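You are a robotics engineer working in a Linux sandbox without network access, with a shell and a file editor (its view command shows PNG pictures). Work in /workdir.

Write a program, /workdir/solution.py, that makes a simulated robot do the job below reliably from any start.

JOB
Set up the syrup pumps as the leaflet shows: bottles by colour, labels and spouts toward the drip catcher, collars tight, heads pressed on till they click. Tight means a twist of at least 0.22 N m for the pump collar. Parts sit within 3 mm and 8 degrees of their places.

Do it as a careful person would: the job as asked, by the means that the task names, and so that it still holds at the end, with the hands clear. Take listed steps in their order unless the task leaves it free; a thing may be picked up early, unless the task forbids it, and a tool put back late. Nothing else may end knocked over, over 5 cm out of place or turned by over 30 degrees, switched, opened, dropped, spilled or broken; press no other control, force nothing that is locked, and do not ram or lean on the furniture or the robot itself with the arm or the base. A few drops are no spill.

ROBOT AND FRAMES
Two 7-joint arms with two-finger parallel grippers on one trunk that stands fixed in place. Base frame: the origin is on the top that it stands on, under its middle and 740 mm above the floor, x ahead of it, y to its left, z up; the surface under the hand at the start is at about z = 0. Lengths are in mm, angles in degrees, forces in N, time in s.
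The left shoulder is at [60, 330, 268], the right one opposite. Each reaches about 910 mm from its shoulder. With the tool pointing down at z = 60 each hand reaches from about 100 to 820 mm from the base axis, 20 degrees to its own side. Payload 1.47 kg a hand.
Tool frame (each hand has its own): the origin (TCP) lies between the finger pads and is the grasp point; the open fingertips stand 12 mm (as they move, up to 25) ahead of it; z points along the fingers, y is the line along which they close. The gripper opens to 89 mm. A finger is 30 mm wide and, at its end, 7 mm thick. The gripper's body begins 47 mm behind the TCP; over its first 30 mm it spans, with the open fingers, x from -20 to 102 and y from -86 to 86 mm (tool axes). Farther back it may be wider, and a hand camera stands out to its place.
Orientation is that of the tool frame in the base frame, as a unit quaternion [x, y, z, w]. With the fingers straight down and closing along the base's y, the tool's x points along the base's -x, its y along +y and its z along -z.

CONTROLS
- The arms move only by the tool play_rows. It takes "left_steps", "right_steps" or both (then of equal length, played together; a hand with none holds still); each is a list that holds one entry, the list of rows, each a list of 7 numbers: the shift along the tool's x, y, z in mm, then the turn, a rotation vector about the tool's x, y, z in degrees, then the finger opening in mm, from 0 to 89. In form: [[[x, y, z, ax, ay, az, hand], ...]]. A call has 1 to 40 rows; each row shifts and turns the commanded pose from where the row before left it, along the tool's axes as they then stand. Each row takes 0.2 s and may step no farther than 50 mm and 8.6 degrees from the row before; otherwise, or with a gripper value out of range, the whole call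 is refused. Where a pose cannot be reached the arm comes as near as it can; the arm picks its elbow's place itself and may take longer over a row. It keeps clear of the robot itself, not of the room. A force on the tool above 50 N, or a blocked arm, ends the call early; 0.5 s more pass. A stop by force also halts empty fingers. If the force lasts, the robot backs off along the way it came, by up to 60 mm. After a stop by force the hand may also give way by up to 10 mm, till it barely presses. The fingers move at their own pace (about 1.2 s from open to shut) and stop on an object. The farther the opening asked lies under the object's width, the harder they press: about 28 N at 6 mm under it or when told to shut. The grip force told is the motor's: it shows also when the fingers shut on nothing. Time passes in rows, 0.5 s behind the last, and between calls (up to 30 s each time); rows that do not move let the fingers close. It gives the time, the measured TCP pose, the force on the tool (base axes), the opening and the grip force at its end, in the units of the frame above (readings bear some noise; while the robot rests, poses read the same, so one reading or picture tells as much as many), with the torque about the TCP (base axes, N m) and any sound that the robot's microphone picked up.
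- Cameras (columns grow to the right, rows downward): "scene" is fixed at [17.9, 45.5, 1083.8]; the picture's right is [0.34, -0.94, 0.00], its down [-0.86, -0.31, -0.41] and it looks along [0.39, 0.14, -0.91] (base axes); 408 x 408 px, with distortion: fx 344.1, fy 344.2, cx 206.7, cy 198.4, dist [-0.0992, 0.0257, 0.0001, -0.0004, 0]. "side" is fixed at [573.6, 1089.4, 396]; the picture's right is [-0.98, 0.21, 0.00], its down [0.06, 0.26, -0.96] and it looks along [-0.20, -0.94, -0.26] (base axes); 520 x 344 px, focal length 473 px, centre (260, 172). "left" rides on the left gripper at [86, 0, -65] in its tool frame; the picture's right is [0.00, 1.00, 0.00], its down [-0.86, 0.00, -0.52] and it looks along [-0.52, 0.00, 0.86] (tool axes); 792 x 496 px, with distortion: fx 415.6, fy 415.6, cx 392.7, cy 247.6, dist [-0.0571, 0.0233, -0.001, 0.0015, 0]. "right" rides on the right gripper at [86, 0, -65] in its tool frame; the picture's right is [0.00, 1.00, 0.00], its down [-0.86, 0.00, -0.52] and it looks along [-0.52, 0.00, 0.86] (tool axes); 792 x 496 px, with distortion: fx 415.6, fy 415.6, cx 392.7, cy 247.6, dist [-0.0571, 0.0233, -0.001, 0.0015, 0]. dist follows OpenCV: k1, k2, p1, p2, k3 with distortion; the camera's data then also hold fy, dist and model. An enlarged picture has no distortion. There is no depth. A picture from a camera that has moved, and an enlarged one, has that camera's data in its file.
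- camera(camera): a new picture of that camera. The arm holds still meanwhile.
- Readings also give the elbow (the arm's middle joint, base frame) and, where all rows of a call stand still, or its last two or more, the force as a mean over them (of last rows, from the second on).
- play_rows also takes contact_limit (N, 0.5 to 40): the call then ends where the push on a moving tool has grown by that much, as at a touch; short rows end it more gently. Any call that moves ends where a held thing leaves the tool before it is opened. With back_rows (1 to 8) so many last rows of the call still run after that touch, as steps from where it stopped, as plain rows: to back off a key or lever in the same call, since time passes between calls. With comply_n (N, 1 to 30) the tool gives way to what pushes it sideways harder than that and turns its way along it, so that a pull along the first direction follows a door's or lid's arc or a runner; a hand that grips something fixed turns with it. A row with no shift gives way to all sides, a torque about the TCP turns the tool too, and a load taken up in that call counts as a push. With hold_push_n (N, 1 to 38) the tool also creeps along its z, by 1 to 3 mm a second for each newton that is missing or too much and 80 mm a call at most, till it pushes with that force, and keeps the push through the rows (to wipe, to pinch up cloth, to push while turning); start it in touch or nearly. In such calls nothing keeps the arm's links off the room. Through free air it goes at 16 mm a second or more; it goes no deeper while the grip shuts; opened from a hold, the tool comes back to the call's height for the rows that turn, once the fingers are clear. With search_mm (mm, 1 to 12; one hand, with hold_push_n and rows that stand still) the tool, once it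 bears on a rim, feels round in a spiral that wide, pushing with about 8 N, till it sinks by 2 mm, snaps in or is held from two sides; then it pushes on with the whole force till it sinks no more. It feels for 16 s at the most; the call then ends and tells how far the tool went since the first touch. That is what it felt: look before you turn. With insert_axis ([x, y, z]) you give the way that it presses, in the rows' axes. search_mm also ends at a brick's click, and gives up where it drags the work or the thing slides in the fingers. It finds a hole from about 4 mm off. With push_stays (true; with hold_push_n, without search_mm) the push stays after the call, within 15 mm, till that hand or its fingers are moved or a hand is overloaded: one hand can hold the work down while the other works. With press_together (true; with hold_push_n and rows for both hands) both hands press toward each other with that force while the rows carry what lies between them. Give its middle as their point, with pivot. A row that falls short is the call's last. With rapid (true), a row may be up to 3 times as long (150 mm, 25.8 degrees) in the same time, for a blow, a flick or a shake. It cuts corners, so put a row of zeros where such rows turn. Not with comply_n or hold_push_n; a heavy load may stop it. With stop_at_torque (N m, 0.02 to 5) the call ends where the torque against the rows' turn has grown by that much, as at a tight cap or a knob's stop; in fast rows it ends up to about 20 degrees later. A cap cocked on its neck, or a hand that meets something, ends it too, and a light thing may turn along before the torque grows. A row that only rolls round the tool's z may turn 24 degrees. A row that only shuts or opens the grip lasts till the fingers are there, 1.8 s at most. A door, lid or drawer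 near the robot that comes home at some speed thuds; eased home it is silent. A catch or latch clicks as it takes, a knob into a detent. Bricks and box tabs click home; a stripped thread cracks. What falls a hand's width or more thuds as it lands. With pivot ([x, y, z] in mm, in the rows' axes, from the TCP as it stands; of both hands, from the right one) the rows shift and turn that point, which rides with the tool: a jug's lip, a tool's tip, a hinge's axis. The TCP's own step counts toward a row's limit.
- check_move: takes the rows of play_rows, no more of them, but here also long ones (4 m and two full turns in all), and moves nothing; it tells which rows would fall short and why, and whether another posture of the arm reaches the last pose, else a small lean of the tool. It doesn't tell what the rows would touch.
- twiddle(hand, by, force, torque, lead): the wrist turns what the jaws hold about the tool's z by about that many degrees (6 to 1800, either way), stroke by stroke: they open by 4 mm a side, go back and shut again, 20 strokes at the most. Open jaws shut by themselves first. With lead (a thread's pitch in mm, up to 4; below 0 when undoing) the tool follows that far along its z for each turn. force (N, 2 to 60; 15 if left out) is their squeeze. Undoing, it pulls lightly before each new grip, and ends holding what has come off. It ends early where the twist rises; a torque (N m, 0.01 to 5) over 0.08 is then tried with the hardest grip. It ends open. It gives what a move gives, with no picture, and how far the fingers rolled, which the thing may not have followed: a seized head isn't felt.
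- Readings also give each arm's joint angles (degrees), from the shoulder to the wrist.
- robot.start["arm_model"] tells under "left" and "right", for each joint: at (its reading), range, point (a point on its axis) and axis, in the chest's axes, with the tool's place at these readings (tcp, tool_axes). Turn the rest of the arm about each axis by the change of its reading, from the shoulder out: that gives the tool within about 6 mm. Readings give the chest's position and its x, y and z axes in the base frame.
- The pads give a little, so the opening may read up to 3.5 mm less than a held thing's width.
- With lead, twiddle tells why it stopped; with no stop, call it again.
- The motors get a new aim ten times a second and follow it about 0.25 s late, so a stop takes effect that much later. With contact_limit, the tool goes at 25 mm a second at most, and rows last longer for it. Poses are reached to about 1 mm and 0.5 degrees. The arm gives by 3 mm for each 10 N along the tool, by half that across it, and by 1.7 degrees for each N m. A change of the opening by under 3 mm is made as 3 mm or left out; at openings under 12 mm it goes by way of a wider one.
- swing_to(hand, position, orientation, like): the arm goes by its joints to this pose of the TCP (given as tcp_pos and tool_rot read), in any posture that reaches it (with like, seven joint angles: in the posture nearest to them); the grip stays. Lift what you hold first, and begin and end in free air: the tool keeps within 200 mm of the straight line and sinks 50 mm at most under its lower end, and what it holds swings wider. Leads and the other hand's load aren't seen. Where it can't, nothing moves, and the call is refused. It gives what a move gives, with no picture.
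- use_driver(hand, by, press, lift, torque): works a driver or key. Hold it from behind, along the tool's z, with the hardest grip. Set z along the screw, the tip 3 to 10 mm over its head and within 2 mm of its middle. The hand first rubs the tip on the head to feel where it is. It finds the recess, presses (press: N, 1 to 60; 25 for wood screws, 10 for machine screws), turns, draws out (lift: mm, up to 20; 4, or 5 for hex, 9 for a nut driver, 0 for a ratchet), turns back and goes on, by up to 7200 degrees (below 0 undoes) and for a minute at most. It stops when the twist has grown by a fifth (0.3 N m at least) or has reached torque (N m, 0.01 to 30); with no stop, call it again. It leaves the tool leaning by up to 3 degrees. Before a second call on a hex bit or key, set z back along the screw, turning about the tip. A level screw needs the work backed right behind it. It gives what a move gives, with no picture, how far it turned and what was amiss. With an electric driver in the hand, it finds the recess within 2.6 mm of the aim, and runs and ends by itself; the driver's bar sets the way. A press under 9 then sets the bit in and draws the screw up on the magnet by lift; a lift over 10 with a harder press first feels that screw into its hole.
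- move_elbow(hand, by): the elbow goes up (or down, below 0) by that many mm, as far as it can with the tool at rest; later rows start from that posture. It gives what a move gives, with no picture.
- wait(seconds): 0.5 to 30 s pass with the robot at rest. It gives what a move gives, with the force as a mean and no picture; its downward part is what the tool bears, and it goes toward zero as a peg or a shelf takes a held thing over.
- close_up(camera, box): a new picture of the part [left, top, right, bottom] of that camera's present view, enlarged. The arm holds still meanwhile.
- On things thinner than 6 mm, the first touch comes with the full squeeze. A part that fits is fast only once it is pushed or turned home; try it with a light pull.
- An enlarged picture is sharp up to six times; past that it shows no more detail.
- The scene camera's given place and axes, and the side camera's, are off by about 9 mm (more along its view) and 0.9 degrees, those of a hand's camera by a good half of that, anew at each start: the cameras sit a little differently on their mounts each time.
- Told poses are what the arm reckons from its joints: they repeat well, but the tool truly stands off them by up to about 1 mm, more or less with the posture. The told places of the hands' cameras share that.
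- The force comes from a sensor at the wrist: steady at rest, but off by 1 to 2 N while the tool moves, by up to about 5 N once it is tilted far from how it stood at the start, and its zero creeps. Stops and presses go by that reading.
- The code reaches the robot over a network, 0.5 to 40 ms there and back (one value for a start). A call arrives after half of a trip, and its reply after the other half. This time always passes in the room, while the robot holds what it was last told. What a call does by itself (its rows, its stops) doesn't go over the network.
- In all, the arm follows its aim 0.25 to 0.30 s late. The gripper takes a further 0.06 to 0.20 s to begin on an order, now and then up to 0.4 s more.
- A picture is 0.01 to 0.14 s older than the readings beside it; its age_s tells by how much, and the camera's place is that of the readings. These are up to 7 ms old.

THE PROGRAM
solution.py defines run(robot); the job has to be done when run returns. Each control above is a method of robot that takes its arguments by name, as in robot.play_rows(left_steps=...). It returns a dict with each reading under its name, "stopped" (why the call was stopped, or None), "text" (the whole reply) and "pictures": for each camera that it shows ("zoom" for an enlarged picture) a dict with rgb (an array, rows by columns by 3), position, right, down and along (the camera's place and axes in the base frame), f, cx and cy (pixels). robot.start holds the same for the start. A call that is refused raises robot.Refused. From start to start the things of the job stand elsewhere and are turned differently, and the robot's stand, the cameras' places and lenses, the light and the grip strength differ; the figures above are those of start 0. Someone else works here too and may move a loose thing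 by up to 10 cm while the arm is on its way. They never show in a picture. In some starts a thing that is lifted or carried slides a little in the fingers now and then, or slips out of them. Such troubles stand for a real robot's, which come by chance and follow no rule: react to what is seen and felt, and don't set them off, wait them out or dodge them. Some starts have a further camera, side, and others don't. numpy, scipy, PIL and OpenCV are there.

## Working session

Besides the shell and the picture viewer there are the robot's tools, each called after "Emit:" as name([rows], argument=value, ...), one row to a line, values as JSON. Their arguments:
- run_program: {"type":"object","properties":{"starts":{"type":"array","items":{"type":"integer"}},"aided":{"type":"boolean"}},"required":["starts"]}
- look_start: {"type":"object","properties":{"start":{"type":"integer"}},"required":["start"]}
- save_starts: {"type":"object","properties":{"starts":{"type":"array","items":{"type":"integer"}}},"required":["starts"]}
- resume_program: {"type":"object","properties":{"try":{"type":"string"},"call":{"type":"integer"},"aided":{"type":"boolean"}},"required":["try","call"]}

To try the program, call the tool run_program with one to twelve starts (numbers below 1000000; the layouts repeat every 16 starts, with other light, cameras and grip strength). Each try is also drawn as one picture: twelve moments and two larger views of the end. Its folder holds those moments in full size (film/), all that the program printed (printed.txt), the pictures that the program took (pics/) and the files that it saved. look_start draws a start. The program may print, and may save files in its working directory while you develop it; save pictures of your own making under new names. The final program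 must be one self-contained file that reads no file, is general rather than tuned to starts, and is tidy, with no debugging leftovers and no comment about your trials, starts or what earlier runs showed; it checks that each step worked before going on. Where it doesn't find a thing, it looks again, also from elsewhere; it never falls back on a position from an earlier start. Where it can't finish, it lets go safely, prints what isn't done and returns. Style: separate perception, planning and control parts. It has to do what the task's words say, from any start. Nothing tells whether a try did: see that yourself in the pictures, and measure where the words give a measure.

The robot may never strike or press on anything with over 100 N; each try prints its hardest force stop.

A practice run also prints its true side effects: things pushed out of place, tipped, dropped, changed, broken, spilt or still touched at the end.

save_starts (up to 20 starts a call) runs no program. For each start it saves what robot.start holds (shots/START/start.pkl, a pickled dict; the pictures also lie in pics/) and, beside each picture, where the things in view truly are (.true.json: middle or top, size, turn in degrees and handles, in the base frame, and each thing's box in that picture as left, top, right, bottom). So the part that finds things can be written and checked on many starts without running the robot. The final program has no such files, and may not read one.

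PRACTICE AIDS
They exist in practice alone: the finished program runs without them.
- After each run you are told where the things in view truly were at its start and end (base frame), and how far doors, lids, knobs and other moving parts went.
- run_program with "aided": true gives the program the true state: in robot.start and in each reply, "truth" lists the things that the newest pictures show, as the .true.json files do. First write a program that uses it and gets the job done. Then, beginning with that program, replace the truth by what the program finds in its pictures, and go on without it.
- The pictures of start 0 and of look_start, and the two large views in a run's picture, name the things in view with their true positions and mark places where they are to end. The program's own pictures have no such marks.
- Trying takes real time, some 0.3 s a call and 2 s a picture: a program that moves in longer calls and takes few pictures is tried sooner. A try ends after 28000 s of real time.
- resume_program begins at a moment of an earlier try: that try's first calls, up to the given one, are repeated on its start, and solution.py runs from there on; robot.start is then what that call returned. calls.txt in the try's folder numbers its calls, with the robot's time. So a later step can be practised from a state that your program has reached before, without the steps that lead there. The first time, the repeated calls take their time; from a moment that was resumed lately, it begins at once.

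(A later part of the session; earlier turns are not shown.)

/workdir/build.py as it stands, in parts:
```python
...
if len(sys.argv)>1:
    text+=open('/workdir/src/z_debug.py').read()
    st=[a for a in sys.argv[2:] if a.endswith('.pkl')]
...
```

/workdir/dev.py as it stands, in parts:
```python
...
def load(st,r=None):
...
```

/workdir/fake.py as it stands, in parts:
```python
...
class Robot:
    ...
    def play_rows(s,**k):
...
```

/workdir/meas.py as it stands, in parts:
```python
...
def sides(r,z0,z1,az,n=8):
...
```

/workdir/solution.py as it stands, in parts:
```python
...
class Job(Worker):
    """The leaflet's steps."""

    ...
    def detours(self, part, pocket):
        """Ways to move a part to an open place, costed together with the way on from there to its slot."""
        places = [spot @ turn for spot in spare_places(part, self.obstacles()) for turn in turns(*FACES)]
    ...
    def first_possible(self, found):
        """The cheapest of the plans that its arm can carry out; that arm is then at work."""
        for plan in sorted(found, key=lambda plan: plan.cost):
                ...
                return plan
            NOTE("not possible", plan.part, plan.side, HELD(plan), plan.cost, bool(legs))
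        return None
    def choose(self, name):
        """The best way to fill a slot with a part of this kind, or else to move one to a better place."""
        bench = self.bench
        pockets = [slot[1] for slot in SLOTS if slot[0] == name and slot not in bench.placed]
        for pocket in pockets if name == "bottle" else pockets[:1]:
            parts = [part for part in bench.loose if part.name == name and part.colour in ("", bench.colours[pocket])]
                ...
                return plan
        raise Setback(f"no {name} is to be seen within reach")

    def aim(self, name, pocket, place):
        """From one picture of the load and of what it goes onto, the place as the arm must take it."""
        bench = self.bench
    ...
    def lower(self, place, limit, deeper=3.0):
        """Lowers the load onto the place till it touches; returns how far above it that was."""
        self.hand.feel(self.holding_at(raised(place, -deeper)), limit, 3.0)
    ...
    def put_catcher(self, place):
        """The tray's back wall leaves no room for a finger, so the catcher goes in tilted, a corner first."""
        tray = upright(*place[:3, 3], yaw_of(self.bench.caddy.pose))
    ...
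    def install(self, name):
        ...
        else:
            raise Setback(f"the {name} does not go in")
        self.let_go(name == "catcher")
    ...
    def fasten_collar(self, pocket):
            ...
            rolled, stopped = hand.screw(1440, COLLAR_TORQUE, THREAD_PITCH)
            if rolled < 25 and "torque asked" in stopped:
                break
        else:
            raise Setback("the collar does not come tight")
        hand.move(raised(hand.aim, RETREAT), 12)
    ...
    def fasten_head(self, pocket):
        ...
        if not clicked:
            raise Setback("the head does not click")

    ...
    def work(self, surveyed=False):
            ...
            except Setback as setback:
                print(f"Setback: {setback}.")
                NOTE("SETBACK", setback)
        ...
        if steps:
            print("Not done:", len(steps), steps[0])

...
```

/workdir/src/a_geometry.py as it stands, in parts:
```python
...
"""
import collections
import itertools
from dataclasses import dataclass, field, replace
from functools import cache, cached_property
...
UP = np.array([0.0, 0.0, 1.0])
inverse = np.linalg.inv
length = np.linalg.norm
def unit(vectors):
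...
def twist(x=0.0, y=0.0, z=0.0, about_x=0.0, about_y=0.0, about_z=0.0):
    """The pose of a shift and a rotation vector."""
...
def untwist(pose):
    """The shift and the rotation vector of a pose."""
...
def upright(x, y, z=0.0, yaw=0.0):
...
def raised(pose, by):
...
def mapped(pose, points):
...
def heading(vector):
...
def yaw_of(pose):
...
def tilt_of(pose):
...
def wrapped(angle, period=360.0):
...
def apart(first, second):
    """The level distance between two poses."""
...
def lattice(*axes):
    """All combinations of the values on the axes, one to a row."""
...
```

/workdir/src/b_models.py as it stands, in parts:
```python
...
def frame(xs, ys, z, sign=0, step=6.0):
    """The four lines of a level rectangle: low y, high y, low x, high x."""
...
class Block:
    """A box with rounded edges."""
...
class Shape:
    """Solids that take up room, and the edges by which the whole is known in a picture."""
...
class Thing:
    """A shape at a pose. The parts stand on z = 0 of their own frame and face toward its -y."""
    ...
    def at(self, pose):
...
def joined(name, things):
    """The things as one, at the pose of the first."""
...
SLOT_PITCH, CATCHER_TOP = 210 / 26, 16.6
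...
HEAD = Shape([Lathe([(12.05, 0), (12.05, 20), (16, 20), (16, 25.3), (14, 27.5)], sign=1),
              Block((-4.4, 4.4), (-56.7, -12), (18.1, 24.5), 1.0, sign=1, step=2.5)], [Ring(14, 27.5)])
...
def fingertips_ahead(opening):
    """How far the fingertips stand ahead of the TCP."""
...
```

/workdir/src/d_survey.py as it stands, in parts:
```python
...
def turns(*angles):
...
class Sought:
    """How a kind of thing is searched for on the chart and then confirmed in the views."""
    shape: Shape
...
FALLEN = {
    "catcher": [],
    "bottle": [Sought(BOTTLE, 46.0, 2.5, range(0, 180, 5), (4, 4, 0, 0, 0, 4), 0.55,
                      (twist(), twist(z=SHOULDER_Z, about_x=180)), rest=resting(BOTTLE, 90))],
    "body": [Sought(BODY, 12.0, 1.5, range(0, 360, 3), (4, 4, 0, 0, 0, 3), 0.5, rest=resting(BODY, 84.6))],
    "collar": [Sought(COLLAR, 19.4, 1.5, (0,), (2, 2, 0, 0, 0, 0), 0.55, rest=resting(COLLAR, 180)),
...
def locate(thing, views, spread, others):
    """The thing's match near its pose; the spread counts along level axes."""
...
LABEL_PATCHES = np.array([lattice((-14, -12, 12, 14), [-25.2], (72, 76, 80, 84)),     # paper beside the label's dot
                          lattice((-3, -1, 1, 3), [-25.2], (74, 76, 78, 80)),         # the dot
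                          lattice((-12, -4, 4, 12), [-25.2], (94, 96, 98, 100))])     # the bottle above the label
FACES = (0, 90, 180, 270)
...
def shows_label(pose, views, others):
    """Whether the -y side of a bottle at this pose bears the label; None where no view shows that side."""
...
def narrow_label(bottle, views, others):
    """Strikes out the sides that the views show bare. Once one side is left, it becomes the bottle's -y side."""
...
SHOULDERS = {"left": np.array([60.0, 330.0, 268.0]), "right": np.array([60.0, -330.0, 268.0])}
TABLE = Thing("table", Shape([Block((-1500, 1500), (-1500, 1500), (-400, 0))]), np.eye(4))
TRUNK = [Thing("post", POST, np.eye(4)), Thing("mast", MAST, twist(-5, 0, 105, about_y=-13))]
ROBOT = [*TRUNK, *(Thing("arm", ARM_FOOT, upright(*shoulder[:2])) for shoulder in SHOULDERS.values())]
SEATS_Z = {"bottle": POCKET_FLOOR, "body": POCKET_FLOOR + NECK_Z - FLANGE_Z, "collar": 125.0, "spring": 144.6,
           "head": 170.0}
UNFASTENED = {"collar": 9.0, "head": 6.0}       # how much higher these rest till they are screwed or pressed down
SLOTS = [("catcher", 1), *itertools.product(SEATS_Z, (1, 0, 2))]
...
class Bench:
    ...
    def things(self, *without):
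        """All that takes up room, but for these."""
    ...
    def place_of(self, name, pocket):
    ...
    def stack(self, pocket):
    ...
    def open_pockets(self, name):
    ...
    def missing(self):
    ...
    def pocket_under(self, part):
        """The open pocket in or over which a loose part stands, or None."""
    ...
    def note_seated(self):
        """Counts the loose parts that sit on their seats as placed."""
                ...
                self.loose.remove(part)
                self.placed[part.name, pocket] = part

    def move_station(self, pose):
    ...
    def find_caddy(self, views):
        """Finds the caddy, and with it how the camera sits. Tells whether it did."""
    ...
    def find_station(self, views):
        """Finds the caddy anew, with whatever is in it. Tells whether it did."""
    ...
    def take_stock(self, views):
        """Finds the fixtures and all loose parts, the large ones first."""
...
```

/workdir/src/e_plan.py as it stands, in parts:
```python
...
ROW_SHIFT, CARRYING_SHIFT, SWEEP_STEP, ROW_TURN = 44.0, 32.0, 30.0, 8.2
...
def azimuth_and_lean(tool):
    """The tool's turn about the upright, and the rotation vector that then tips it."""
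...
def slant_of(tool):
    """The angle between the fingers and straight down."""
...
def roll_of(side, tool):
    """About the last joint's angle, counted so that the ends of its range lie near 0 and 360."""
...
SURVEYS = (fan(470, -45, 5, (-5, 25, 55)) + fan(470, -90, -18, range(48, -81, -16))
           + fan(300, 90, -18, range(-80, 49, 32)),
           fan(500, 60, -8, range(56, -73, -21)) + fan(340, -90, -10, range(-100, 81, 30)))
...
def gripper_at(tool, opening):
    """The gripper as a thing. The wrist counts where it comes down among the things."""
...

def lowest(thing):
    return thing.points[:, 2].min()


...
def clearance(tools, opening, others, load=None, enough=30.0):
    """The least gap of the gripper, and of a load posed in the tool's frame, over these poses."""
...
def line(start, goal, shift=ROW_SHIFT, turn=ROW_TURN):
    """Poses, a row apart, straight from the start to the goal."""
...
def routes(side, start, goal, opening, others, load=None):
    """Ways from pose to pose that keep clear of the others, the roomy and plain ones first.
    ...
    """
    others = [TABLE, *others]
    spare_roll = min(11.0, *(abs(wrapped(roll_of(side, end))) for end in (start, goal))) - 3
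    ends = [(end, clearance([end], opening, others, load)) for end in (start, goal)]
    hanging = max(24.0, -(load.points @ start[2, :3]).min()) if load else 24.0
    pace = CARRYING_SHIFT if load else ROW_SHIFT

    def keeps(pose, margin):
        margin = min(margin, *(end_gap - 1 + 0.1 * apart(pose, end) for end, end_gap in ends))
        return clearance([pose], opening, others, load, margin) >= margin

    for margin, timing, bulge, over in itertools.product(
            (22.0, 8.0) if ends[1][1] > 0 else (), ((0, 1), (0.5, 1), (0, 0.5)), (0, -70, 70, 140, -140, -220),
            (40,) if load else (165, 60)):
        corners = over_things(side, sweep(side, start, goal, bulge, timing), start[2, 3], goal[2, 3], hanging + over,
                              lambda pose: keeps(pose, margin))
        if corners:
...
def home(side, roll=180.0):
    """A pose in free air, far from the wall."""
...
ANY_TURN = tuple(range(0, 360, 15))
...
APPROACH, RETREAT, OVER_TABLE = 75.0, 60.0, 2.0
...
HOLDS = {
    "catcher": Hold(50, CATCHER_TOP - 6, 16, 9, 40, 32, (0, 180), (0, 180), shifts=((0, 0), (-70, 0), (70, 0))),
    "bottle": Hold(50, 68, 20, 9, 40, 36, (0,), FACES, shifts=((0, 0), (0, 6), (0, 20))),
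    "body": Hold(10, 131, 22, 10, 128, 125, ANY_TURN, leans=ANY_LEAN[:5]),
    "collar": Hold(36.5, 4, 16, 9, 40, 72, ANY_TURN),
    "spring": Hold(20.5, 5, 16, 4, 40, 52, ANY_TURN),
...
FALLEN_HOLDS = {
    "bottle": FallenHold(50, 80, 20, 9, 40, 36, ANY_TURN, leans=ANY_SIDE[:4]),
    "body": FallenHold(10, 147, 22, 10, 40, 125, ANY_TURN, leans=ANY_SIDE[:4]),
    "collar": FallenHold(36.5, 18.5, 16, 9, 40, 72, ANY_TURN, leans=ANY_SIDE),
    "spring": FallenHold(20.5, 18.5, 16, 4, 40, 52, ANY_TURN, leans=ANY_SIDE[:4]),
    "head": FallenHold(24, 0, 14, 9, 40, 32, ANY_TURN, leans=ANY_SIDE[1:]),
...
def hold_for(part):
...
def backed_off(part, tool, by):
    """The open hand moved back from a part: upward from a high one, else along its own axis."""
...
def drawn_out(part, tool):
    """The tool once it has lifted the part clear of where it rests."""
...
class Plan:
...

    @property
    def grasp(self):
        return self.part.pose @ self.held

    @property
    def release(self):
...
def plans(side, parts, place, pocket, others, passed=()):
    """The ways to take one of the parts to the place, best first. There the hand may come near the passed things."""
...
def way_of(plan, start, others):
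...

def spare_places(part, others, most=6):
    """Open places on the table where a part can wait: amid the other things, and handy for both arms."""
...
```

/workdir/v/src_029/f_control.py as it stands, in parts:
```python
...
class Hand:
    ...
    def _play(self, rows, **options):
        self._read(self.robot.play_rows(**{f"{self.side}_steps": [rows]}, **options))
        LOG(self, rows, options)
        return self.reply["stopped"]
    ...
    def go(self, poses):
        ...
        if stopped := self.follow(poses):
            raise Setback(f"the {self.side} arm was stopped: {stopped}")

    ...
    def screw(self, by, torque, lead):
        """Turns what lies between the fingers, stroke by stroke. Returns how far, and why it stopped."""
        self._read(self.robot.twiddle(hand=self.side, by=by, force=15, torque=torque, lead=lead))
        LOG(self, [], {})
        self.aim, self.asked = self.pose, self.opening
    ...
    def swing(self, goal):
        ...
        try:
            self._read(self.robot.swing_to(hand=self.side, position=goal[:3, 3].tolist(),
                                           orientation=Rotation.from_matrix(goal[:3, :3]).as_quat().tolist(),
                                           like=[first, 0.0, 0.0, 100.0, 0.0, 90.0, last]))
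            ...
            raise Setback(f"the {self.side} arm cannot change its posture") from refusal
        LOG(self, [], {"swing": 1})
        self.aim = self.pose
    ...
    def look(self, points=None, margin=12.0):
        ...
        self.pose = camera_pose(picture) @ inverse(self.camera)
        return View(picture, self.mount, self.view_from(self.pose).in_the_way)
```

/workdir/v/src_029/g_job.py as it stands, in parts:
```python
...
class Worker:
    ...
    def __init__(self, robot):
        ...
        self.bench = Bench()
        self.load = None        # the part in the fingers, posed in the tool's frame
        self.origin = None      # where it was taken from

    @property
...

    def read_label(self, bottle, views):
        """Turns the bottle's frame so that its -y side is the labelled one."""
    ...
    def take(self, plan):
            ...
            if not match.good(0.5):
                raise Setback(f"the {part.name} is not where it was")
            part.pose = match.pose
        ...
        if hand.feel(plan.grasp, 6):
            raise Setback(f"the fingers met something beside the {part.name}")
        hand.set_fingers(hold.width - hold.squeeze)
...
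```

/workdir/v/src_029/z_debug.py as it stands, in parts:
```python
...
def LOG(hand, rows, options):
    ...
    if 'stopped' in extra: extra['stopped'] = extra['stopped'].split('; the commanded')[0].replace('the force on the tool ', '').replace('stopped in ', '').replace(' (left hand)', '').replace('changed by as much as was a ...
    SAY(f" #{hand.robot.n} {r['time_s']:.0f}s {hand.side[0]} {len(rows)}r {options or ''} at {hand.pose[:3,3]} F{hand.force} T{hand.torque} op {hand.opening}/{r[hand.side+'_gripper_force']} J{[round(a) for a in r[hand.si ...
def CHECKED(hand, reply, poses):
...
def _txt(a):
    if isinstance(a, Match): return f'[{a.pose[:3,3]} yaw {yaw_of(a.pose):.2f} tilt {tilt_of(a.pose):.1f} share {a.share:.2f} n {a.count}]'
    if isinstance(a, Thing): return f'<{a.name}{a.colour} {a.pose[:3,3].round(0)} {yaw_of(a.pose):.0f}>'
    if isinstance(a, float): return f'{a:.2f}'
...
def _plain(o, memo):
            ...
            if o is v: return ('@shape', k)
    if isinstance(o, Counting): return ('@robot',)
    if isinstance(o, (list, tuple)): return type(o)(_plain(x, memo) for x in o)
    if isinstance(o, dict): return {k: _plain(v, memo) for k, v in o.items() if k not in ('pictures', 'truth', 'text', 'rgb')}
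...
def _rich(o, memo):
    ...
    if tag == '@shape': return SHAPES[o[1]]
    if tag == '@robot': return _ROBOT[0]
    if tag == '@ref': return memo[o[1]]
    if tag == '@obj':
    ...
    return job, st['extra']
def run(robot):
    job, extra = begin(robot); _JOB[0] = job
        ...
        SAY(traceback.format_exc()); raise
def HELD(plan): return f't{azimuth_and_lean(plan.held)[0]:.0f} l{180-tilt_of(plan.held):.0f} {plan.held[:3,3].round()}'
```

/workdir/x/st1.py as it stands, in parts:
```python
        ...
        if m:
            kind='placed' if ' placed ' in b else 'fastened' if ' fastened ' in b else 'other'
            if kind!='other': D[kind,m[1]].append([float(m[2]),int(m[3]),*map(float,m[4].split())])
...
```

```bash
cd /workdir; python3 - <<'E'
def sub(f,a,b,n=1):
    s=open(f).read(); assert s.count(a)>=1,(f,a); open(f,'w').write(s.replace(a,b) if n==0 else s.replace(a,b,n))
sub('src/d_survey.py','''TABLE = Thing("table", Shape([Block((-1500, 1500), (-1500, 1500), (-400, 0))]), np.eye(4))
''','')
sub('src/a_geometry.py','import collections\n','import collections\nimport contextlib\n')
sub('src/d_survey.py','''                self.placed[part.name, pocket] = part
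''','''                rest = raised(self.place_of(part.name, pocket), UNFASTENED.get(part.name, 0.0))
                self.placed[part.name, pocket] = part.at(upright(*rest[:3, 3], yaw_of(part.pose)))
''')
f='src/e_plan.py'
sub(f,'''    others = [TABLE, *others]
''','')
sub(f,'''    ends = [(end, clearance([end], opening, others, load)) for end in (start, goal)]
    hanging = max(24.0, -(load.points @ start[2, :3]).min()) if load else 24.0
    pace = CARRYING_SHIFT if load else ROW_SHIFT

    def keeps(pose, margin):
        margin = min(margin, *(end_gap - 1 + 0.1 * apart(pose, end) for end, end_gap in ends))
        return clearance([pose], opening, others, load, margin) >= margin
''','''    hanging = max(24.0, -(load.points @ start[2, :3]).min()) if load else 24.0
    pace = CARRYING_SHIFT if load else ROW_SHIFT

    def room(pose, enough):
        movers = [gripper_at(pose, opening), *([load.at(pose @ load.pose)] if load else [])]
        return clearance([pose], opening, others, load, min(enough, *map(lowest, movers)))

    def keeps(pose, margin):
        margin = min(margin, *(end_gap - 1 + 0.1 * apart(pose, end) for end, end_gap in ends))
        return room(pose, margin) >= margin

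    ends = [(end, room(end, 30.0)) for end in (start, goal)]''')
sub(f,'''def lowest(thing):
    return thing.points[:, 2].min()
''','''def lowest(thing):
    return (thing.shape.points @ thing.pose[2, :3]).min() + thing.pose[2, 3]
''')
f='src/f_control.py'
sub(f,'''        self._read(self.robot.play_rows(**{f"{self.side}_steps": [rows]}, **options))
''','''        self._order(self.robot.play_rows, **{f"{self.side}_steps": [rows]}, **options)
''')
sub(f,'''    @property
    def opening(self):''','''    def _order(self, control, **arguments):
        try:
            self._read(control(**arguments))
        except self.robot.Refused as refusal:
            raise Setback(f"the {self.side} arm refused an order") from refusal

    @property
    def opening(self):''')
sub(f,'''    @property
    def torque(self):
        return self._reading("ft_torque")

''','')
sub(f,'''        self._read(self.robot.twiddle(hand=self.side, by=by, force=15, torque=torque, lead=lead))
''','''        self._order(self.robot.twiddle, hand=self.side, by=by, force=15, torque=torque, lead=lead)
''')
s=open(f).read(); a=s.index('        try:\n            self._read(self.robot.swing_to'); b=s.index('        LOG(self, [], {"swing"')
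s=s[:a]+'''        self._order(self.robot.swing_to, hand=self.side, position=goal[:3, 3].tolist(),
                    orientation=Rotation.from_matrix(goal[:3, :3]).as_quat().tolist(),
                    like=[first, 0.0, 0.0, 100.0, 0.0, 90.0, last])
'''+s[b:]
s=s.replace('''raise Setback(f"the {self.side} arm was stopped: {stopped}")''','''raise Setback(f"the {self.side} arm was stopped ({stopped.split(';')[0]})")''')
s=s.replace('''        return View(picture, self.mount, self.view_from(self.pose).in_the_way)

''','''        return View(picture, self.mount, self.view_from(self.pose).in_the_way)
''')
open(f,'w').write(s)
sub('src/z_debug.py','T{hand.torque}','T{hand._reading("ft_torque")}'.replace('"',"'"))

f='src/g_job.py'
s=open(f).read()
s=s.replace('''        self.load = None        # the part in the fingers, posed in the tool's frame
        self.origin = None      # where it was taken from
''','''        self.plan = None        # the one that is being carried out
        self.load = None        # the part in the fingers, posed in the tool's frame
''')
a=s.index('    def read_label(')
s=s[:a]+'''    def look_at_side(self, bottle, turn):
        """A view of the side that faces -y after this turn of the bottle's frame; the view also corrects that frame."""
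        side = bottle.pose @ twist(about_z=turn)
        patches = mapped(side, LABEL_PATCHES.reshape(-1, 3) - (0, 1, 0))
        if view := self.look_at(patches, yaw_of(side) + 90, 230, margin=60.0):
            if (match := self.sight(bottle, (4, 4, 0, 0, 0, 3), view)).good():
                bottle.pose = match.pose
        return view

    def read_label(self, bottle, views=()):
        """Looks at the bottle's sides, as far as the camera gets at them, till it is clear which bears the label."""
        narrow_label(bottle, views, self.bench.things(bottle))
        for turn in FACES:
            if turn in bottle.label_turns and len(bottle.label_turns) > 1 and (view := self.look_at_side(bottle, turn)):
                narrow_label(bottle, [view], self.bench.things(bottle))

    def close_views(self, part):
        """Views of a part from two sides."""
        inward, points = heading(SHOULDERS["left"] - part.middle), part.points[::8]
        points = points + 3 * unit(points - part.middle)
        views = (self.look_at(points[points[:, 2] >= np.median(points[:, 2])], inward + turn, 250, margin=45.0)
                 for turn in (-90, 90, 0))
        return list(itertools.islice(filter(None, views), 2))

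    def survey(self):
        """Looks over the whole table, again from elsewhere while anything is missing, and closely at what fell."""
        bench, views, first = self.bench, [], self.bench.colours is None
        self.use("left")
        self.hand.asked = 89.0
        for poses in SURVEYS:
            views += [self.hand.look() for tool in poses if self.reach(tool)]
            if found := views and (bench.find_caddy(views) if first else bench.find_station(views)):
                bench.take_stock(views)
                if not bench.missing():
                    break
        if not found:
            raise Setback("the caddy does not show")
        if first:
            self.read_tags(views + self.calibrate(self.hand.fingers_in(views)))
        if not bench.astray.issuperset(bench.missing()):
            bench.astray.update(bench.missing())
            bench.take_stock(views)
        if close := [view for part in bench.loose if part.name in bench.astray for view in self.close_views(part)]:
            bench.take_stock(views + close)
        for bottle in [part for part in bench.loose if part.name == "bottle" and part.standing]:
            self.read_label(bottle, views)
        bench.note_seated()

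    def sight(self, thing, spread, view=None, within=()):
        """The thing's match from where the hand is, near its expected pose. Within are the things that make it up."""
        view = view or self.hand.look(thing.points, 6 + max(spread[:3]))
        match = locate(thing, [view], spread, self.bench.things(thing, *within) + ([self.carried] if self.load else []))
        NOTE("sight", thing.name, match, untwist(inverse(thing.pose) @ match.pose))
        return match

    def has_hold(self):
        return self.hand.grips and abs(self.hand.opening - self.plan.hold.width) < 4

    def check_load(self, view=None):
        """Makes sure that the part is still in the fingers, and finds how it sits there."""
        hand, name = self.hand, self.load.name
        if not self.has_hold():
            raise Setback(f"the {name} is not in the fingers")
        if not hand.mount.known:
            return
        view = view or hand.look(self.carried.points, 10)
        pinch = hand.pose @ twist(z=fingertips_ahead(hand.opening) - 6)
        match = fit(self.carried, [view], (2, 0, 0, 0, 0, 0), (0, 0.5, 0.3, 0.3, 0.7, 0.3), axes=pinch)
        NOTE("in hand", name, match, untwist(inverse(pinch) @ match.pose @ inverse(self.carried.pose) @ pinch), TRUE(name, self.carried.middle))
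        for sunk in (3, 13, 23):
            if match.good(0.9 if sunk < 10 else 0.7):
                break
            slid = fit(self.carried.at(raised(self.carried.pose, -sunk)), [view], (4, 0, 6, 0, 6, 0),
                       (0, 0.5, 0, 0.5, 0, 0.5), axes=pinch)
            NOTE("slid" if slid.share > match.share + 0.1 else "no slide", name, slid, untwist(inverse(pinch) @ slid.pose @ inverse(self.carried.pose) @ pinch))
            match = slid if slid.share > match.share + 0.1 else match
        if not match.good(0.35, 10):
            raise Setback(f"the {name} does not sit in the fingers as it should")
        self.load.pose = inverse(hand.pose) @ match.pose

    def take(self, plan):
        """Goes to the plan's part, looks where exactly it is, grips it and lifts it."""
        self.plan, hand, part, hold = plan, self.hand, plan.part, plan.hold
        hand.asked = hold.width + hold.spare
        self.travel(backed_off(part, plan.grasp, APPROACH))
        if hand.mount.known:
            match = self.sight(part, (4.2, 4.2, 0, 0, 0, 0 if part.standing and hold.alike == ANY_TURN else 4))
            if not match.good(0.5):
                raise Setback(f"the {part.name} is not where it was")
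            part.pose = match.pose
        hand.move(backed_off(part, plan.grasp, 55))
        if hand.feel(plan.grasp, 6) and length(hand.pose[:3, 3] - plan.grasp[:3, 3]) > 2.5:
            raise Setback(f"the fingers met something beside the {part.name}")
        hand.set_fingers(hold.width - hold.squeeze)
        if not self.has_hold():
            hand.set_fingers(hold.width + hold.spare)
            raise Setback(f"the fingers did not close on the {part.name}")
        self.load = part.at(inverse(hand.pose) @ part.pose)
        self.load.pose[1, 3] -= mapped(self.load.pose, UP * hold.height)[1]
        self.bench.loose.remove(part)
        hand.move(drawn_out(part, hand.aim), 15)
        self.check_load()

    def holding_at(self, pose):
        """The tool's pose that brings the load to this pose."""
        return pose @ inverse(self.load.pose)

    def let_go(self, place):
        """Opens the fingers a little and draws the hand back. Returns the part, now loose at the place."""
        hand, part = self.hand, self.load.at(place)
        hand.set_fingers(self.plan.hold.width + (5 if part.name == "catcher" else 10))
        self.load = None
        self.bench.loose.append(part)
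        hand.move(backed_off(part, hand.aim, RETREAT), 12)
        return part

    def set_down(self, place):
        """Lowers the load toward the place till it touches, and leaves it there. Returns the part."""
        if not self.hand.feel(self.holding_at(raised(place, 6)), 4):
            self.hand.feel(self.holding_at(raised(place, -4)), 4)
        return self.let_go(place)

    def put_back(self):
        plan = self.plan
        if apart(self.carried.pose, plan.place) < 20:
            self.hand.rise(plan.release[2, 3] + plan.hold.hover)
        self.travel(drawn_out(plan.part, self.holding_at(plan.part.pose)))
        self.set_down(plan.part.pose)

    def put_down_here(self):
        self.set_down(raised(self.carried.pose, -lowest(self.carried)))

    def back_off(self):
        """After a setback: gets rid of what the hand still holds, and lifts it clear."""
        if self.load:
            self.bench.astray.add(self.load.name)
        for way_out in (self.put_back, self.put_down_here):
            with contextlib.suppress(Setback):
                if self.load and self.hand.grips:
                    way_out()
        self.load = None
        with contextlib.suppress(Setback):
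            self.hand.rise(self.hand.aim[2, 3] + 130)
'''
open(f,'w').write(s)
E
cat > src/h_steps.py <<'E'


# =============================================================================
# The job
# =============================================================================

THREAD_PITCH, COLLAR_TORQUE = 3.0, 0.3
PLAIN_COST, DETOUR_COSTS, MISHAP_COST = 24.0, {"left": 8.0, "right": 45.0}, 8.0
MOST_EFFORTS = 7
# Shifts and turns against the catcher's seat, each with the pace at which it is gone to.
CATCHER_WAY = (((-2, 1.5, 18, 8, 1.2), 10), ((-2, 1.5, 8.3, 8, 1.2), 2), ((0.7, 0, 8.3, 8, 1.2), 1),
               ((0.5, 0, 5.5, 8, 0), 1), ((0.3, -1, 5, 8, 0), 1))


class Job(Worker):
    """The leaflet's steps."""

    def __init__(self, robot):
        super().__init__(robot)
        self.fastened = set()       # slots
        self.mishaps = []           # the tool's poses at which something went wrong

    # ---- Choosing what to move, and how

    def direct_plans(self, parts, pocket):
        bench, name = self.bench, parts[0].name
        passed = [bench.caddy] if name == "catcher" else bench.stack(pocket)
        return plans("left", parts, bench.place_of(name, pocket), pocket, self.obstacles(side="left"), passed)

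    def detours(self, part, pocket):
        """Ways to move a part to an open place, costed together with the way on from there to its slot."""
        spots, found = spare_places(part, self.obstacles()), []
        for rest in rests_for(part):
            any_turn = part.at(rest).standing and hold_for(part).alike == ANY_TURN
            places = [spot @ turn @ rest for spot in spots for turn in (turns(0) if any_turn else turns(*FACES))]
            onward = [min((plan.cost for plan in self.direct_plans([part.at(place)], pocket)), default=np.inf)
                      for place in places]
            for index, side in itertools.product(np.argsort(onward)[:3 if part.standing else 6], DETOUR_COSTS):
                extra = onward[index] + DETOUR_COSTS[side] + (0 if part.at(rest).standing else PLAIN_COST)
                found += [replace(plan, cost=0.5 * plan.cost + extra) for plan
                          in plans(side, [part], places[index], None, self.obstacles(side=side))[:8] if extra < np.inf]
        return found

    def first_possible(self, found):
        """The cheapest of the plans that its arm can carry out; that arm is then at work."""
        def cost(plan):
            return plan.cost + MISHAP_COST * sum(apart(mishap, tool) < 40 and np.allclose(mishap[:3, :3], tool[:3, :3], atol=0.3)
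                                                 for mishap in self.mishaps for tool in (plan.grasp, plan.release))

        for plan in sorted(found, key=cost)[:60]:
            self.use(plan.side)
            if (legs := way_of(plan, self.hand.aim, self.obstacles())) and self.hand.can_follow(*legs):
                NOTE("plan", plan.part, plan.side, HELD(plan), plan.pocket, plan.cost)
                return plan
            NOTE("not possible", plan.part, plan.side, HELD(plan), plan.cost, bool(legs))
        return None

    def choose(self, name):
        """The best way to fill a slot with a part of this kind, or else to move one to a better place.

        A part that blocks a slot comes first, then one that has fallen.
        """
        bench = self.bench
        parts = [part for part in bench.loose if part.name == name]
        parts = [part for part in parts if bench.pocket_under(part) is not None][:1] or parts
        for standing, pocket in itertools.product((False, True), bench.open_pockets(name)):
            fitting = [part for part in parts if part.standing == standing and part.colour in ("", bench.colours[pocket])]
            ready = [part for part in fitting if part.label_turns == (0,)]
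            direct = self.direct_plans(ready, pocket)[:24] if ready else []
            if plan := self.first_possible([plan for plan in direct if plan.cost < PLAIN_COST]):
                return plan
            detours = [plan for part in fitting for plan in self.detours(part, pocket)]
            if plan := self.first_possible([plan for plan in direct if plan.cost >= PLAIN_COST] + detours):
                return plan
        raise Setback(f"no {name} is to be seen within reach")

    # ---- Putting a part into its slot

    def aim(self):
        """From one picture of the load and of what it goes onto, the place as the arm must take it."""
        plan, bench = self.plan, self.bench
        if plan.part.name in ("catcher", "bottle"):
            under, spot, margin = [bench.caddy], mapped(plan.place, self.load.shape.points * (1, 1, 0)), 60
        else:
            under = bench.stack(plan.pocket)
            spot, margin = np.vstack([part.points[part.points[:, 2] > 100] for part in under]), 12
        view, below = self.hand.look(np.vstack([self.carried.points, spot]), margin), joined("station", under)
        self.check_load(view)
        match = self.sight(below, (3, 3, 0, 0, 0, 1.5), view, under)
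        if not match.good(0.45):
            raise Setback("the caddy is not where it was")
        change = match.pose @ inverse(below.pose)
        if len(under) > 1:
            stem = under[1].at(change @ under[1].pose)
            if (match := self.sight(stem, (1, 1, 0, 0, 0, 0), view, under[1:2])).good(0.7, 35):
                change = match.pose @ inverse(under[1].pose)
        return change @ plan.place

    def lower(self, place, limit, deeper=3.0):
        """Lowers the load onto the place till it touches; returns how far above it that was."""
        self.hand.feel(self.holding_at(raised(place, -deeper)), limit, 3.0)
        NOTE("lowered", untwist(inverse(place) @ self.carried.pose), self.hand.force)
        return self.carried.pose[2, 3] - place[2, 3]

    def put_catcher(self, place):
        """The tray's back wall leaves no room for a finger, so the catcher goes in tilted, a corner first."""
        flip = twist(about_z=180 * round(yaw_of(inverse(self.bench.caddy.pose) @ place) / 180))
        for step, pace in CATCHER_WAY:
            self.hand.move(self.holding_at(place @ flip @ twist(*step) @ flip), pace)
        return True

    def put_bottle(self, place):
        self.hand.move(self.holding_at(raised(place, 29)), 6)
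        if (above := self.lower(place, 4)) > 12:
            self.hand.press(8, 12, search_mm=3)
            above = self.lower(place, 4)
        return above < 4

    def put_body(self, place):
        self.hand.move(self.holding_at(raised(place, 118)), 6)
        return self.lower(place, 3) < 3

    def put_collar(self, place):
        self.hand.move(self.holding_at(raised(place, 68)), 6)
        return self.lower(raised(place, UNFASTENED["collar"]), 3, 1.0) < 6.5

    def put_spring(self, place):
        self.hand.move(self.holding_at(raised(place, 49)), 6)
        return self.lower(place, 3) < 4

    def put_head(self, place):
        self.hand.move(self.holding_at(raised(place, 24)), 6)
        if self.lower(place, 3) > 16.5:
            self.hand.press(8, 12, search_mm=3)
            NOTE("searched", untwist(inverse(place) @ self.carried.pose), self.hand.force, self.hand.reply["text"][:300])
        self.hand.press(13, 10)
        NOTE("pressed", untwist(inverse(place) @ self.carried.pose), self.hand.force)
        return self.carried.pose[2, 3] < place[2, 3] + UNFASTENED["head"] + 5

    def put_in(self):
        """Puts the load into the slot under it and lets go. Returns the part."""
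        name = self.load.name
        put = {"catcher": self.put_catcher, "bottle": self.put_bottle, "body": self.put_body,
               "collar": self.put_collar, "spring": self.put_spring, "head": self.put_head}[name]
        for _ in range(3):
            if put(place := self.aim()):
                return self.let_go(raised(place, UNFASTENED.get(name, 0.0)))
            self.hand.move(self.holding_at(raised(place, self.plan.hold.hover)), 10)
        raise Setback(f"the {name} does not go in")

    def see_seated(self, part):
        """Looks how a part sits that was left in the caddy; it counts as placed only if it sits right."""
        match = self.sight(part, (2, 2, 6, 0, 0, 0 if HOLDS[part.name].alike == ANY_TURN else 3))
        NOTE("placed", part.name, TRUE(part.name, part.pose[:, 3]))
        if not match.good(0.45):
            self.bench.astray.add(part.name)
            raise Setback(f"the {part.name} is not on its seat")
        part.pose = match.pose
        if part.name == "bottle" and (view := self.look_at_side(part, 0)):
            if shows_label(part.pose, [view], self.bench.things(part)) is False:
                part.label_turns = FACES[1:]
        self.bench.note_seated()

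    def nudge(self, catcher):
        """Drags the catcher with the shut fingertips, at the end that is farthest from its place in the tray."""
        place = self.bench.place_of("catcher", 1)
        place = place @ twist(about_z=180 * round(yaw_of(inverse(place) @ catcher.pose) / 180))
        spot, goal = max(((mapped(catcher.pose, end), mapped(place, end)) for end in lattice((-70, 70), [0], [CATCHER_TOP])),
                         key=lambda pair: length(pair[1][:2] - pair[0][:2]))
        tool = self.stand_over(spot + UP * fingertips_ahead(0), ANY_TURN, 0, 12, [catcher])
        self.hand.set_fingers(0)
        self.hand.feel(raised(tool, -10), 3, 3.0)
        self.hand.press(4, 14, (goal - spot)[:2])
        self.hand.asked = 89.0
        self.hand.move(raised(self.hand.aim, RETREAT), 8)
        catcher.pose = twist(*(goal - spot)) @ catcher.pose
        self.see_seated(catcher)

    def install(self, name):
        """Takes a part to its slot, or to a place from which it gets there better."""
        for part in self.bench.loose:
            if part.name == name == "catcher" and self.bench.pocket_under(part) is not None:
                self.nudge(part)
                return
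        plan = self.choose(name)
        self.take(plan)
        self.travel(self.holding_at(raised(plan.place, plan.hold.hover)))
        if plan.pocket is not None:
            self.see_seated(self.put_in())
            return
        self.check_load()
        if (part := self.set_down(plan.place)).standing and part.label_turns != (0,):
            self.use("left")
            self.read_label(part)

    # ---- Fastening

    def stand_over(self, point, azimuths, stroke, opening, passed):
        """Brings the hand above the point, upright and with room for the stroke; returns its pose at the point."""
        self.use("left")
        hand = self.hand
        hand.asked = opening
        for tool in stances(point, azimuths, stroke, opening, self.obstacles(*passed)):
            there = next(routes(hand.side, hand.aim, raised(tool, 45), opening, self.obstacles()), None)
            if there and hand.can_follow(there, [tool], line(tool, tool @ twist(about_z=-stroke))):
                hand.go(there)
                return tool
        raise Setback("the hand has no room above the caddy")

    def straddle(self, pocket, part, azimuths, stroke):
        """Brings the open fingers down round a placed part."""
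        hold = HOLDS[part.name]
        point = part.pose[:3, 3] + UP * (hold.height + 4 + fingertips_ahead(hold.width))
        tool = self.stand_over(point, azimuths, stroke, hold.width + 17, self.bench.stack(pocket))
        if not (match := self.sight(part, (3, 3, 0, 0, 0, 0))).good(0.45):
            raise Setback(f"the {part.name} is not where it was")
        tool[:2, 3] = match.pose[:2, 3]
        if self.hand.feel(tool, 6):
            raise Setback(f"the fingers met something beside the {part.name}")

    def is_down(self, part):
        """Looks at a placed collar or head, notes its turn and height, and tells whether it is all the way down."""
        seat_z, travel = SEATS_Z[part.name], UNFASTENED[part.name]
        midway = part.at(raised(part.pose, seat_z + travel / 2 - part.pose[2, 3]))
        match = self.sight(midway, (3, 3, travel, 0, 0, 7 if part.name == "head" else 0), within=[part])
        NOTE("fastened", TRUE(part.name, part.pose[:, 3]))
        if not match.good(0.45):
            raise Setback(f"the {part.name} is not where it was")
        part.pose = upright(*part.pose[:2, 3], match.pose[2, 3], yaw_of(match.pose))
        return match.pose[2, 3] < seat_z + 2.5

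    def fasten_collar(self, pocket):
        """Screws the collar down till it is tight. One that has jammed on the way is undone again."""
        collar = self.bench.placed["collar", pocket]
        self.straddle(pocket, collar, ANY_TURN, -100)
        hand, turned, tight = self.hand, 0.0, False
        while not tight and turned < 4000:
            rolled, stopped = hand.screw(1440, COLLAR_TORQUE, THREAD_PITCH)
            turned, tight = turned + max(rolled, 400 * ("torque asked" not in stopped)), rolled < 25 and "torque asked" in stopped
        hand.move(raised(hand.aim, RETREAT), 12)
        if not self.is_down(collar):
            self.straddle(pocket, collar, ANY_TURN, 100)
            hand.screw(-(collar.pose[2, 3] - SEATS_Z["collar"] - UNFASTENED["collar"]) * -120 - 180, COLLAR_TORQUE + 0.2, -THREAD_PITCH)
            hand.set_fingers(HOLDS["collar"].width + 12)
            raise Setback("the collar does not go down")
        if not tight:
            raise Setback("the collar does not come tight")

    def turn_head(self, pocket, within):
        """Turns the head on its stem till the spout points over the catcher."""
        head, hold = self.bench.placed["head", pocket], HOLDS["head"]
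        for _ in range(5):
            if abs(astray := wrapped(yaw_of(self.bench.caddy.pose) - yaw_of(head.pose))) < within:
                return
            stroke = np.clip(astray, -95, 95)
            self.straddle(pocket, head, np.add(hold.turns, yaw_of(head.pose)), stroke)
            hand = self.hand
            hand.set_fingers(hold.width - 4)
            before = hand.pose
            hand.follow(line(hand.aim, hand.aim @ twist(about_z=-stroke), turn=4.0), stop_at_torque=0.15)
            hand.set_fingers(hold.width + 10)
            head.pose = head.pose @ twist(about_z=yaw_of(hand.pose @ inverse(before)))
            hand.move(raised(hand.aim, RETREAT), 12)
            self.is_down(head)
        raise Setback("the spout does not turn toward the catcher")

    def fasten_head(self, pocket):
        """Turns the head right, and presses it down with the shut fingertips till it clicks."""
        head = self.bench.placed["head", pocket]
        self.turn_head(pocket, 3.5)
        top = head.pose[:3, 3] + UP * (HEAD.height + fingertips_ahead(0))
        tool, hand = self.stand_over(top, ANY_TURN, 0, 50, self.bench.stack(pocket)), self.hand
        if not self.is_down(head):
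            hand.set_fingers(0)
            hand.feel(raised(tool, -6), 4, 3.0)
            while "snap" not in hand.heard and 1 < hand.force[2] + 3 < 49 and hand.pose[2, 3] > tool[2, 3] - 12:
                astray = tool[:2, 3] - hand.pose[:2, 3]
                hand.follow([twist(*0.7 * astray, -2.5 if hand.force[2] < 20 else -1.3) @ hand.aim])
            hand.move(raised(tool, 8), 4)
            hand.asked = 60.0
            hand.move(raised(tool, 45), 8)
            if not self.is_down(head):
                raise Setback("the head does not click")
        self.turn_head(pocket, 5.5)

    # ---- The order of the work

    def steps_left(self):
        """The steps still to do, in the leaflet's order, each as a verb and a slot."""
        placed = self.bench.placed
        return ([("fasten", slot) for slot in placed if slot[0] in UNFASTENED and slot not in self.fastened]
                + [("put in", slot) for slot in SLOTS if slot not in placed])

    def do(self, verb, slot):
        if verb == "put in":
            self.install(slot[0])
        else:
            (self.fasten_collar if slot[0] == "collar" else self.fasten_head)(slot[1])
            self.fastened.add(slot)

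    def work(self, surveyed=False):
        """Goes through the steps. After each setback it takes stock anew; it gives up on a step that keeps failing."""
        efforts = collections.Counter()
        while (steps := self.steps_left()) and efforts[len(steps)] < MOST_EFFORTS:
            efforts[len(steps)] += 1
            try:
                if not surveyed:
                    self.survey()
                    surveyed = True
                CHECKPOINT(self)
                NOTE("step", self.steps_left()[:1])
                for step in self.steps_left()[:1]:
                    self.do(*step)
            except Setback as setback:
                print(f"Setback: {setback}.")
                NOTE("SETBACK", setback)
                self.mishaps.append(self.hand.pose)
                self.back_off()
                surveyed = False


def run(robot):
    job = Job(robot)
    with contextlib.suppress(Setback):
        job.make_room()
    job.work()
    with contextlib.suppress(Setback):
        job.travel(home(job.hand.side))
    left = [f"{verb} the {name}" + ("" if name == "catcher" else f" of pump {pocket + 1}")
            for verb, (name, pocket) in job.steps_left()]
    print("Not done: " + "; ".join(left) if left else "The pumps are set up.")
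E
python3 - <<'E'
def sub(f,a,b,n=1):
    s=open(f).read(); assert s.count(a)>=1,(f,a); open(f,'w').write(s.replace(a,b) if n==0 else s.replace(a,b,n))
sub('/workdir/src/e_plan.py','''def spare_places(''','''def rests_for(part):
    """The ways in which the part can be set down: standing, unless it is a body, and a fallen one also on its side."""
    lying = [sought.rest for sought in FALLEN[part.name] if not part.standing and tilt_of(sought.rest) < 135]
    return lying if part.name == "body" else [np.eye(4), *lying]


def spare_places(''')
s=open('/workdir/src/z_debug.py').read()
a=s.index('def run(robot):'); b=s.index('def HELD')
s=s[:a]+'''def script(job, extra):
    if extra is None: job.make_room()
    job.work(extra is not None)
    job.travel(home(job.hand.side))
def run(robot):
    job, extra = begin(robot); _JOB[0] = job
    try:
        script(job, extra)
        NOTE('END', job.steps_left()[:2], len(job.steps_left()))
    except Exception:
        SAY(traceback.format_exc()); raise
def HELD(plan): return f't{azimuth_and_lean(plan.held)[0]:.0f} l{slant_of(plan.held):.0f} {plan.held[:3,3].round()}' + ('' if plan.part.standing else f' pick s{slant_of(plan.grasp):.0f} r{roll_of(plan.side, plan.grasp):.0f} rel s{slant_of(plan.release):.0f} r{roll_of(plan.side, plan.release):.0f} {plan.place[:3,3].round()}')
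'''
s=s.replace('''    if isinstance(o, Counting): return ('@robot',)''','''    if isinstance(o, Counting): return ('@robot',)
    if isinstance(o, Hold): return ('@hold', o in HOLDS.values(), [k for k, v in [*HOLDS.items(), *FALLEN_HOLDS.items()] if v is o][0])''')
s=s.replace('''    if tag == '@robot': return _ROBOT[0]''','''    if tag == '@robot': return _ROBOT[0]
    if tag == '@hold': return (HOLDS if o[1] else FALLEN_HOLDS)[o[2]]''')
s=s.replace("return f'<{a.name}{a.colour} {a.pose[:3,3].round(0)} {yaw_of(a.pose):.0f}>'","return f'<{a.name}{a.colour} {a.pose[:3,3].round(0)} {yaw_of(a.pose):.0f}' + ('>' if a.standing else f' tilt {tilt_of(a.pose):.0f} ax {heading(a.pose[:3,2]):.0f}>')")
open('/workdir/src/z_debug.py','w').write(s)
E
python3 build.py dev; cat x/p1.py | head -60; cat x/p2.py; cat fake.py | head -70
```

```text
2377 lines
"plans and routes for whole jobs, offline"
import sys; sys.path.insert(0,'/workdir')
import dev
from dev import *
dev.NOTE=lambda *a:None
SH=dict(caddy=CADDY,catcher=CATCHER,bottle=BOTTLE,body=BODY,collar=COLLAR,spring=SPRING,head=HEAD,rack=RACK,wall=WALL,leaflet=LEAFLET,jar=JAR)
dev.HELD=lambda p:0
class H:
    def can_follow(s,*a): return True
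def use(j,side):
    if side!=j.hand.side: j.hand.side=side; j.hand.aim=home(side)
Job.use=use
for st in map(int,sys.argv[1:]):
    B=L(f'v/bench{st}.pkl'); j=object.__new__(Job); b=j.bench=Bench(); j.hand=H(); j.hand.side='left'; j.hand.aim=SURVEYS[0][-1]; t0=time.time()
    b.colours=LEAFLET_COLOURS; b.caddy=Thing('caddy',CADDY,B['caddy']); b.loose=[Thing(n,SH[n],p,c) for n,p,c in B['loose']]; b.fixtures=[Thing(n,SH[n],p) for n,p in B['fix']]
    for t in b.loose:
        tt=sorted([u for u in B['T'] if t.name in u['name']],key=lambda u:length(t.pose[:2,3]-u['centre'][:2]))[0]
        if t.name=='bottle': t.pose=upright(*t.pose[:3,3],tt['yaw'])
    out=[]
    while len(b.placed)<16 and len(out)<24:
        name=[s for s in SLOTS if s not in b.placed][0][0]
        try: plan=j.choose(name)
        except Setback as e: out.append(f'{name}:NONE'); break
        j.hand.aim=way_of(plan,j.hand.aim,j.obstacles())[-1][-1]; b.loose.remove(plan.part)
        if plan.pocket is None: b.loose.append(plan.part.at(plan.place))
        else: b.placed[name,plan.pocket]=plan.part.at(plan.place)
        out.append(f'{name[:2]}{plan.cost:.0f}'+(f'/L{l}' if (l:=round(180-tilt_of(plan.held))) else '')+('/R' if plan.side=='right' else '')+(f'/STAGE{plan.place[:2,3].round()}' if plan.pocket is None else ''))
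        if name=='collar' and not stances(plan.place[:3,3]+UP*41,92,54,j.obstacles(*b.stack(plan.pocket))): out.append('NOSTANCE')
    print(st,*out,f'{time.time()-t0:.0f}s',flush=True)
import sys; sys.path.insert(0,'/workdir')
import dev
from dev import *
SH=dict(caddy=CADDY,catcher=CATCHER,bottle=BOTTLE,body=BODY,collar=COLLAR,spring=SPRING,head=HEAD,rack=RACK,wall=WALL,leaflet=LEAFLET,jar=JAR)
def bench(st):
    B=L(f'v/bench{st}.pkl'); b=Bench()
    b.colours=LEAFLET_COLOURS; b.caddy=Thing('caddy',CADDY,B['caddy']); b.loose=[Thing(n,SH[n],p,c) for n,p,c in B['loose']]; b.fixtures=[Thing(n,SH[n],p) for n,p in B['fix']]
    for t in b.loose:
        tt=sorted([u for u in B['T'] if t.name in u['name']],key=lambda u:length(t.pose[:2,3]-u['centre'][:2]))[0]
        if t.name=='bottle': t.pose=upright(*t.pose[:3,3],tt['yaw'])
    return b
def info(side,t,turn,lean,others,op,up):
    g=grasp_pose(t,turn,lean); w=[g,raised(g,up)]
    return f'{side[0]} t{turn} l{lean} st {stretch(side,w[0]):.0f}/{stretch(side,w[1]):.0f} roll {roll_of(side,g):.0f} '+' '.join(f'{o.name}{c:.0f}' for o in others if o is not t and (c:=clearance(w,op,[o]))<15)
if __name__=='__main__':
    b=bench(2); c=[t for t in b.loose if t.name=='catcher'][0]; O=b.things(b.caddy)+ROBOT
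    print(c.pose[:3,3],b.place_of('catcher',1)[:3,3],yaw_of(b.caddy.pose))
    for side in SIDE_COSTS:
        for turn in (0,180): print(info(side,c,turn,0,O,66,75),'|',info(side,c.at(b.place_of('catcher',1)),turn,0,O,60,60))
    b=bench(6); c=max([t for t in b.loose if t.name=='bottle'],key=lambda t:t.pose[0,3]); O=b.things()+ROBOT; print(c.pose[:3,3],yaw_of(c.pose),c.colour)
    for turn in FACES:
        for lean in (0,12,24,34,-12,-24,-34):
            if stretch('left',grasp_pose(c,turn,lean))<680: print(info('left',c,turn,lean,O,70,75))
"smoke test: runs solution.py on a kinematic stand-in with the start's pictures"
import sys,pickle,runpy,os,numpy as np
from scipy.spatial.transform import Rotation as Ro
from truths import truth
i=int(sys.argv[1]); S=pickle.load(open(f'shots/{i}/start.pkl','rb')); S['truth']=truth(i)
class Robot:
    class Refused(Exception): pass
    start=S
    def __init__(s): s.r={k:v for k,v in S.items() if k not in('pictures',)}; s.r['stopped']=None; s.cam={}
    def T(s,h,r=None):
        r=r or s.r; T=np.eye(4); T[:3,:3]=Ro.from_quat(r[h+'_tool_rot']).as_matrix(); T[:3,3]=r[h+'_tcp_pos']; return T
    def play_rows(s,**k):
        h='left' if 'left_steps' in k else 'right'; T=s.T(h)
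        for row in k[h+'_steps'][0]:
            assert np.linalg.norm(row[:3])<=50 and np.linalg.norm(row[3:6])<=8.6,row
            D=np.eye(4); D[:3,:3]=Ro.from_rotvec(row[3:6],degrees=True).as_matrix(); D[:3,3]=row[:3]; T=T@D
        s.r=dict(s.r); s.r.update({h+'_tcp_pos':T[:3,3].round(1).tolist(),h+'_tool_rot':Ro.from_matrix(T[:3,:3]).as_quat().tolist(),h+'_opening':row[6]})
        s.r[h+'_joint angles']=[0]*6+[(G['roll_of'](h,T)-180)*(1 if h=='left' else -1)]
        return s.r
    def check_move(s,**k): return dict(text='every row is in reach')
    def wait(s,**k): return s.r
    def camera(s,camera,key=None):
        p=dict(S['pictures'][camera]); M=s.T(camera)@np.linalg.inv(s.T(camera,S))
        p['position']=M[:3,:3]@p['position']+M[:3,3]
        for k in('right','down','along'): p[k]=M[:3,:3]@p[k]
        return dict(pictures={key or camera:p},truth=S['truth'])
    def close_up(s,camera,box): return s.camera(camera,'zoom')
os.makedirs('/tmp/fake',exist_ok=True); os.chdir('/tmp/fake'); G=runpy.run_path('/workdir/solution.py'); G['run'](Robot())
```

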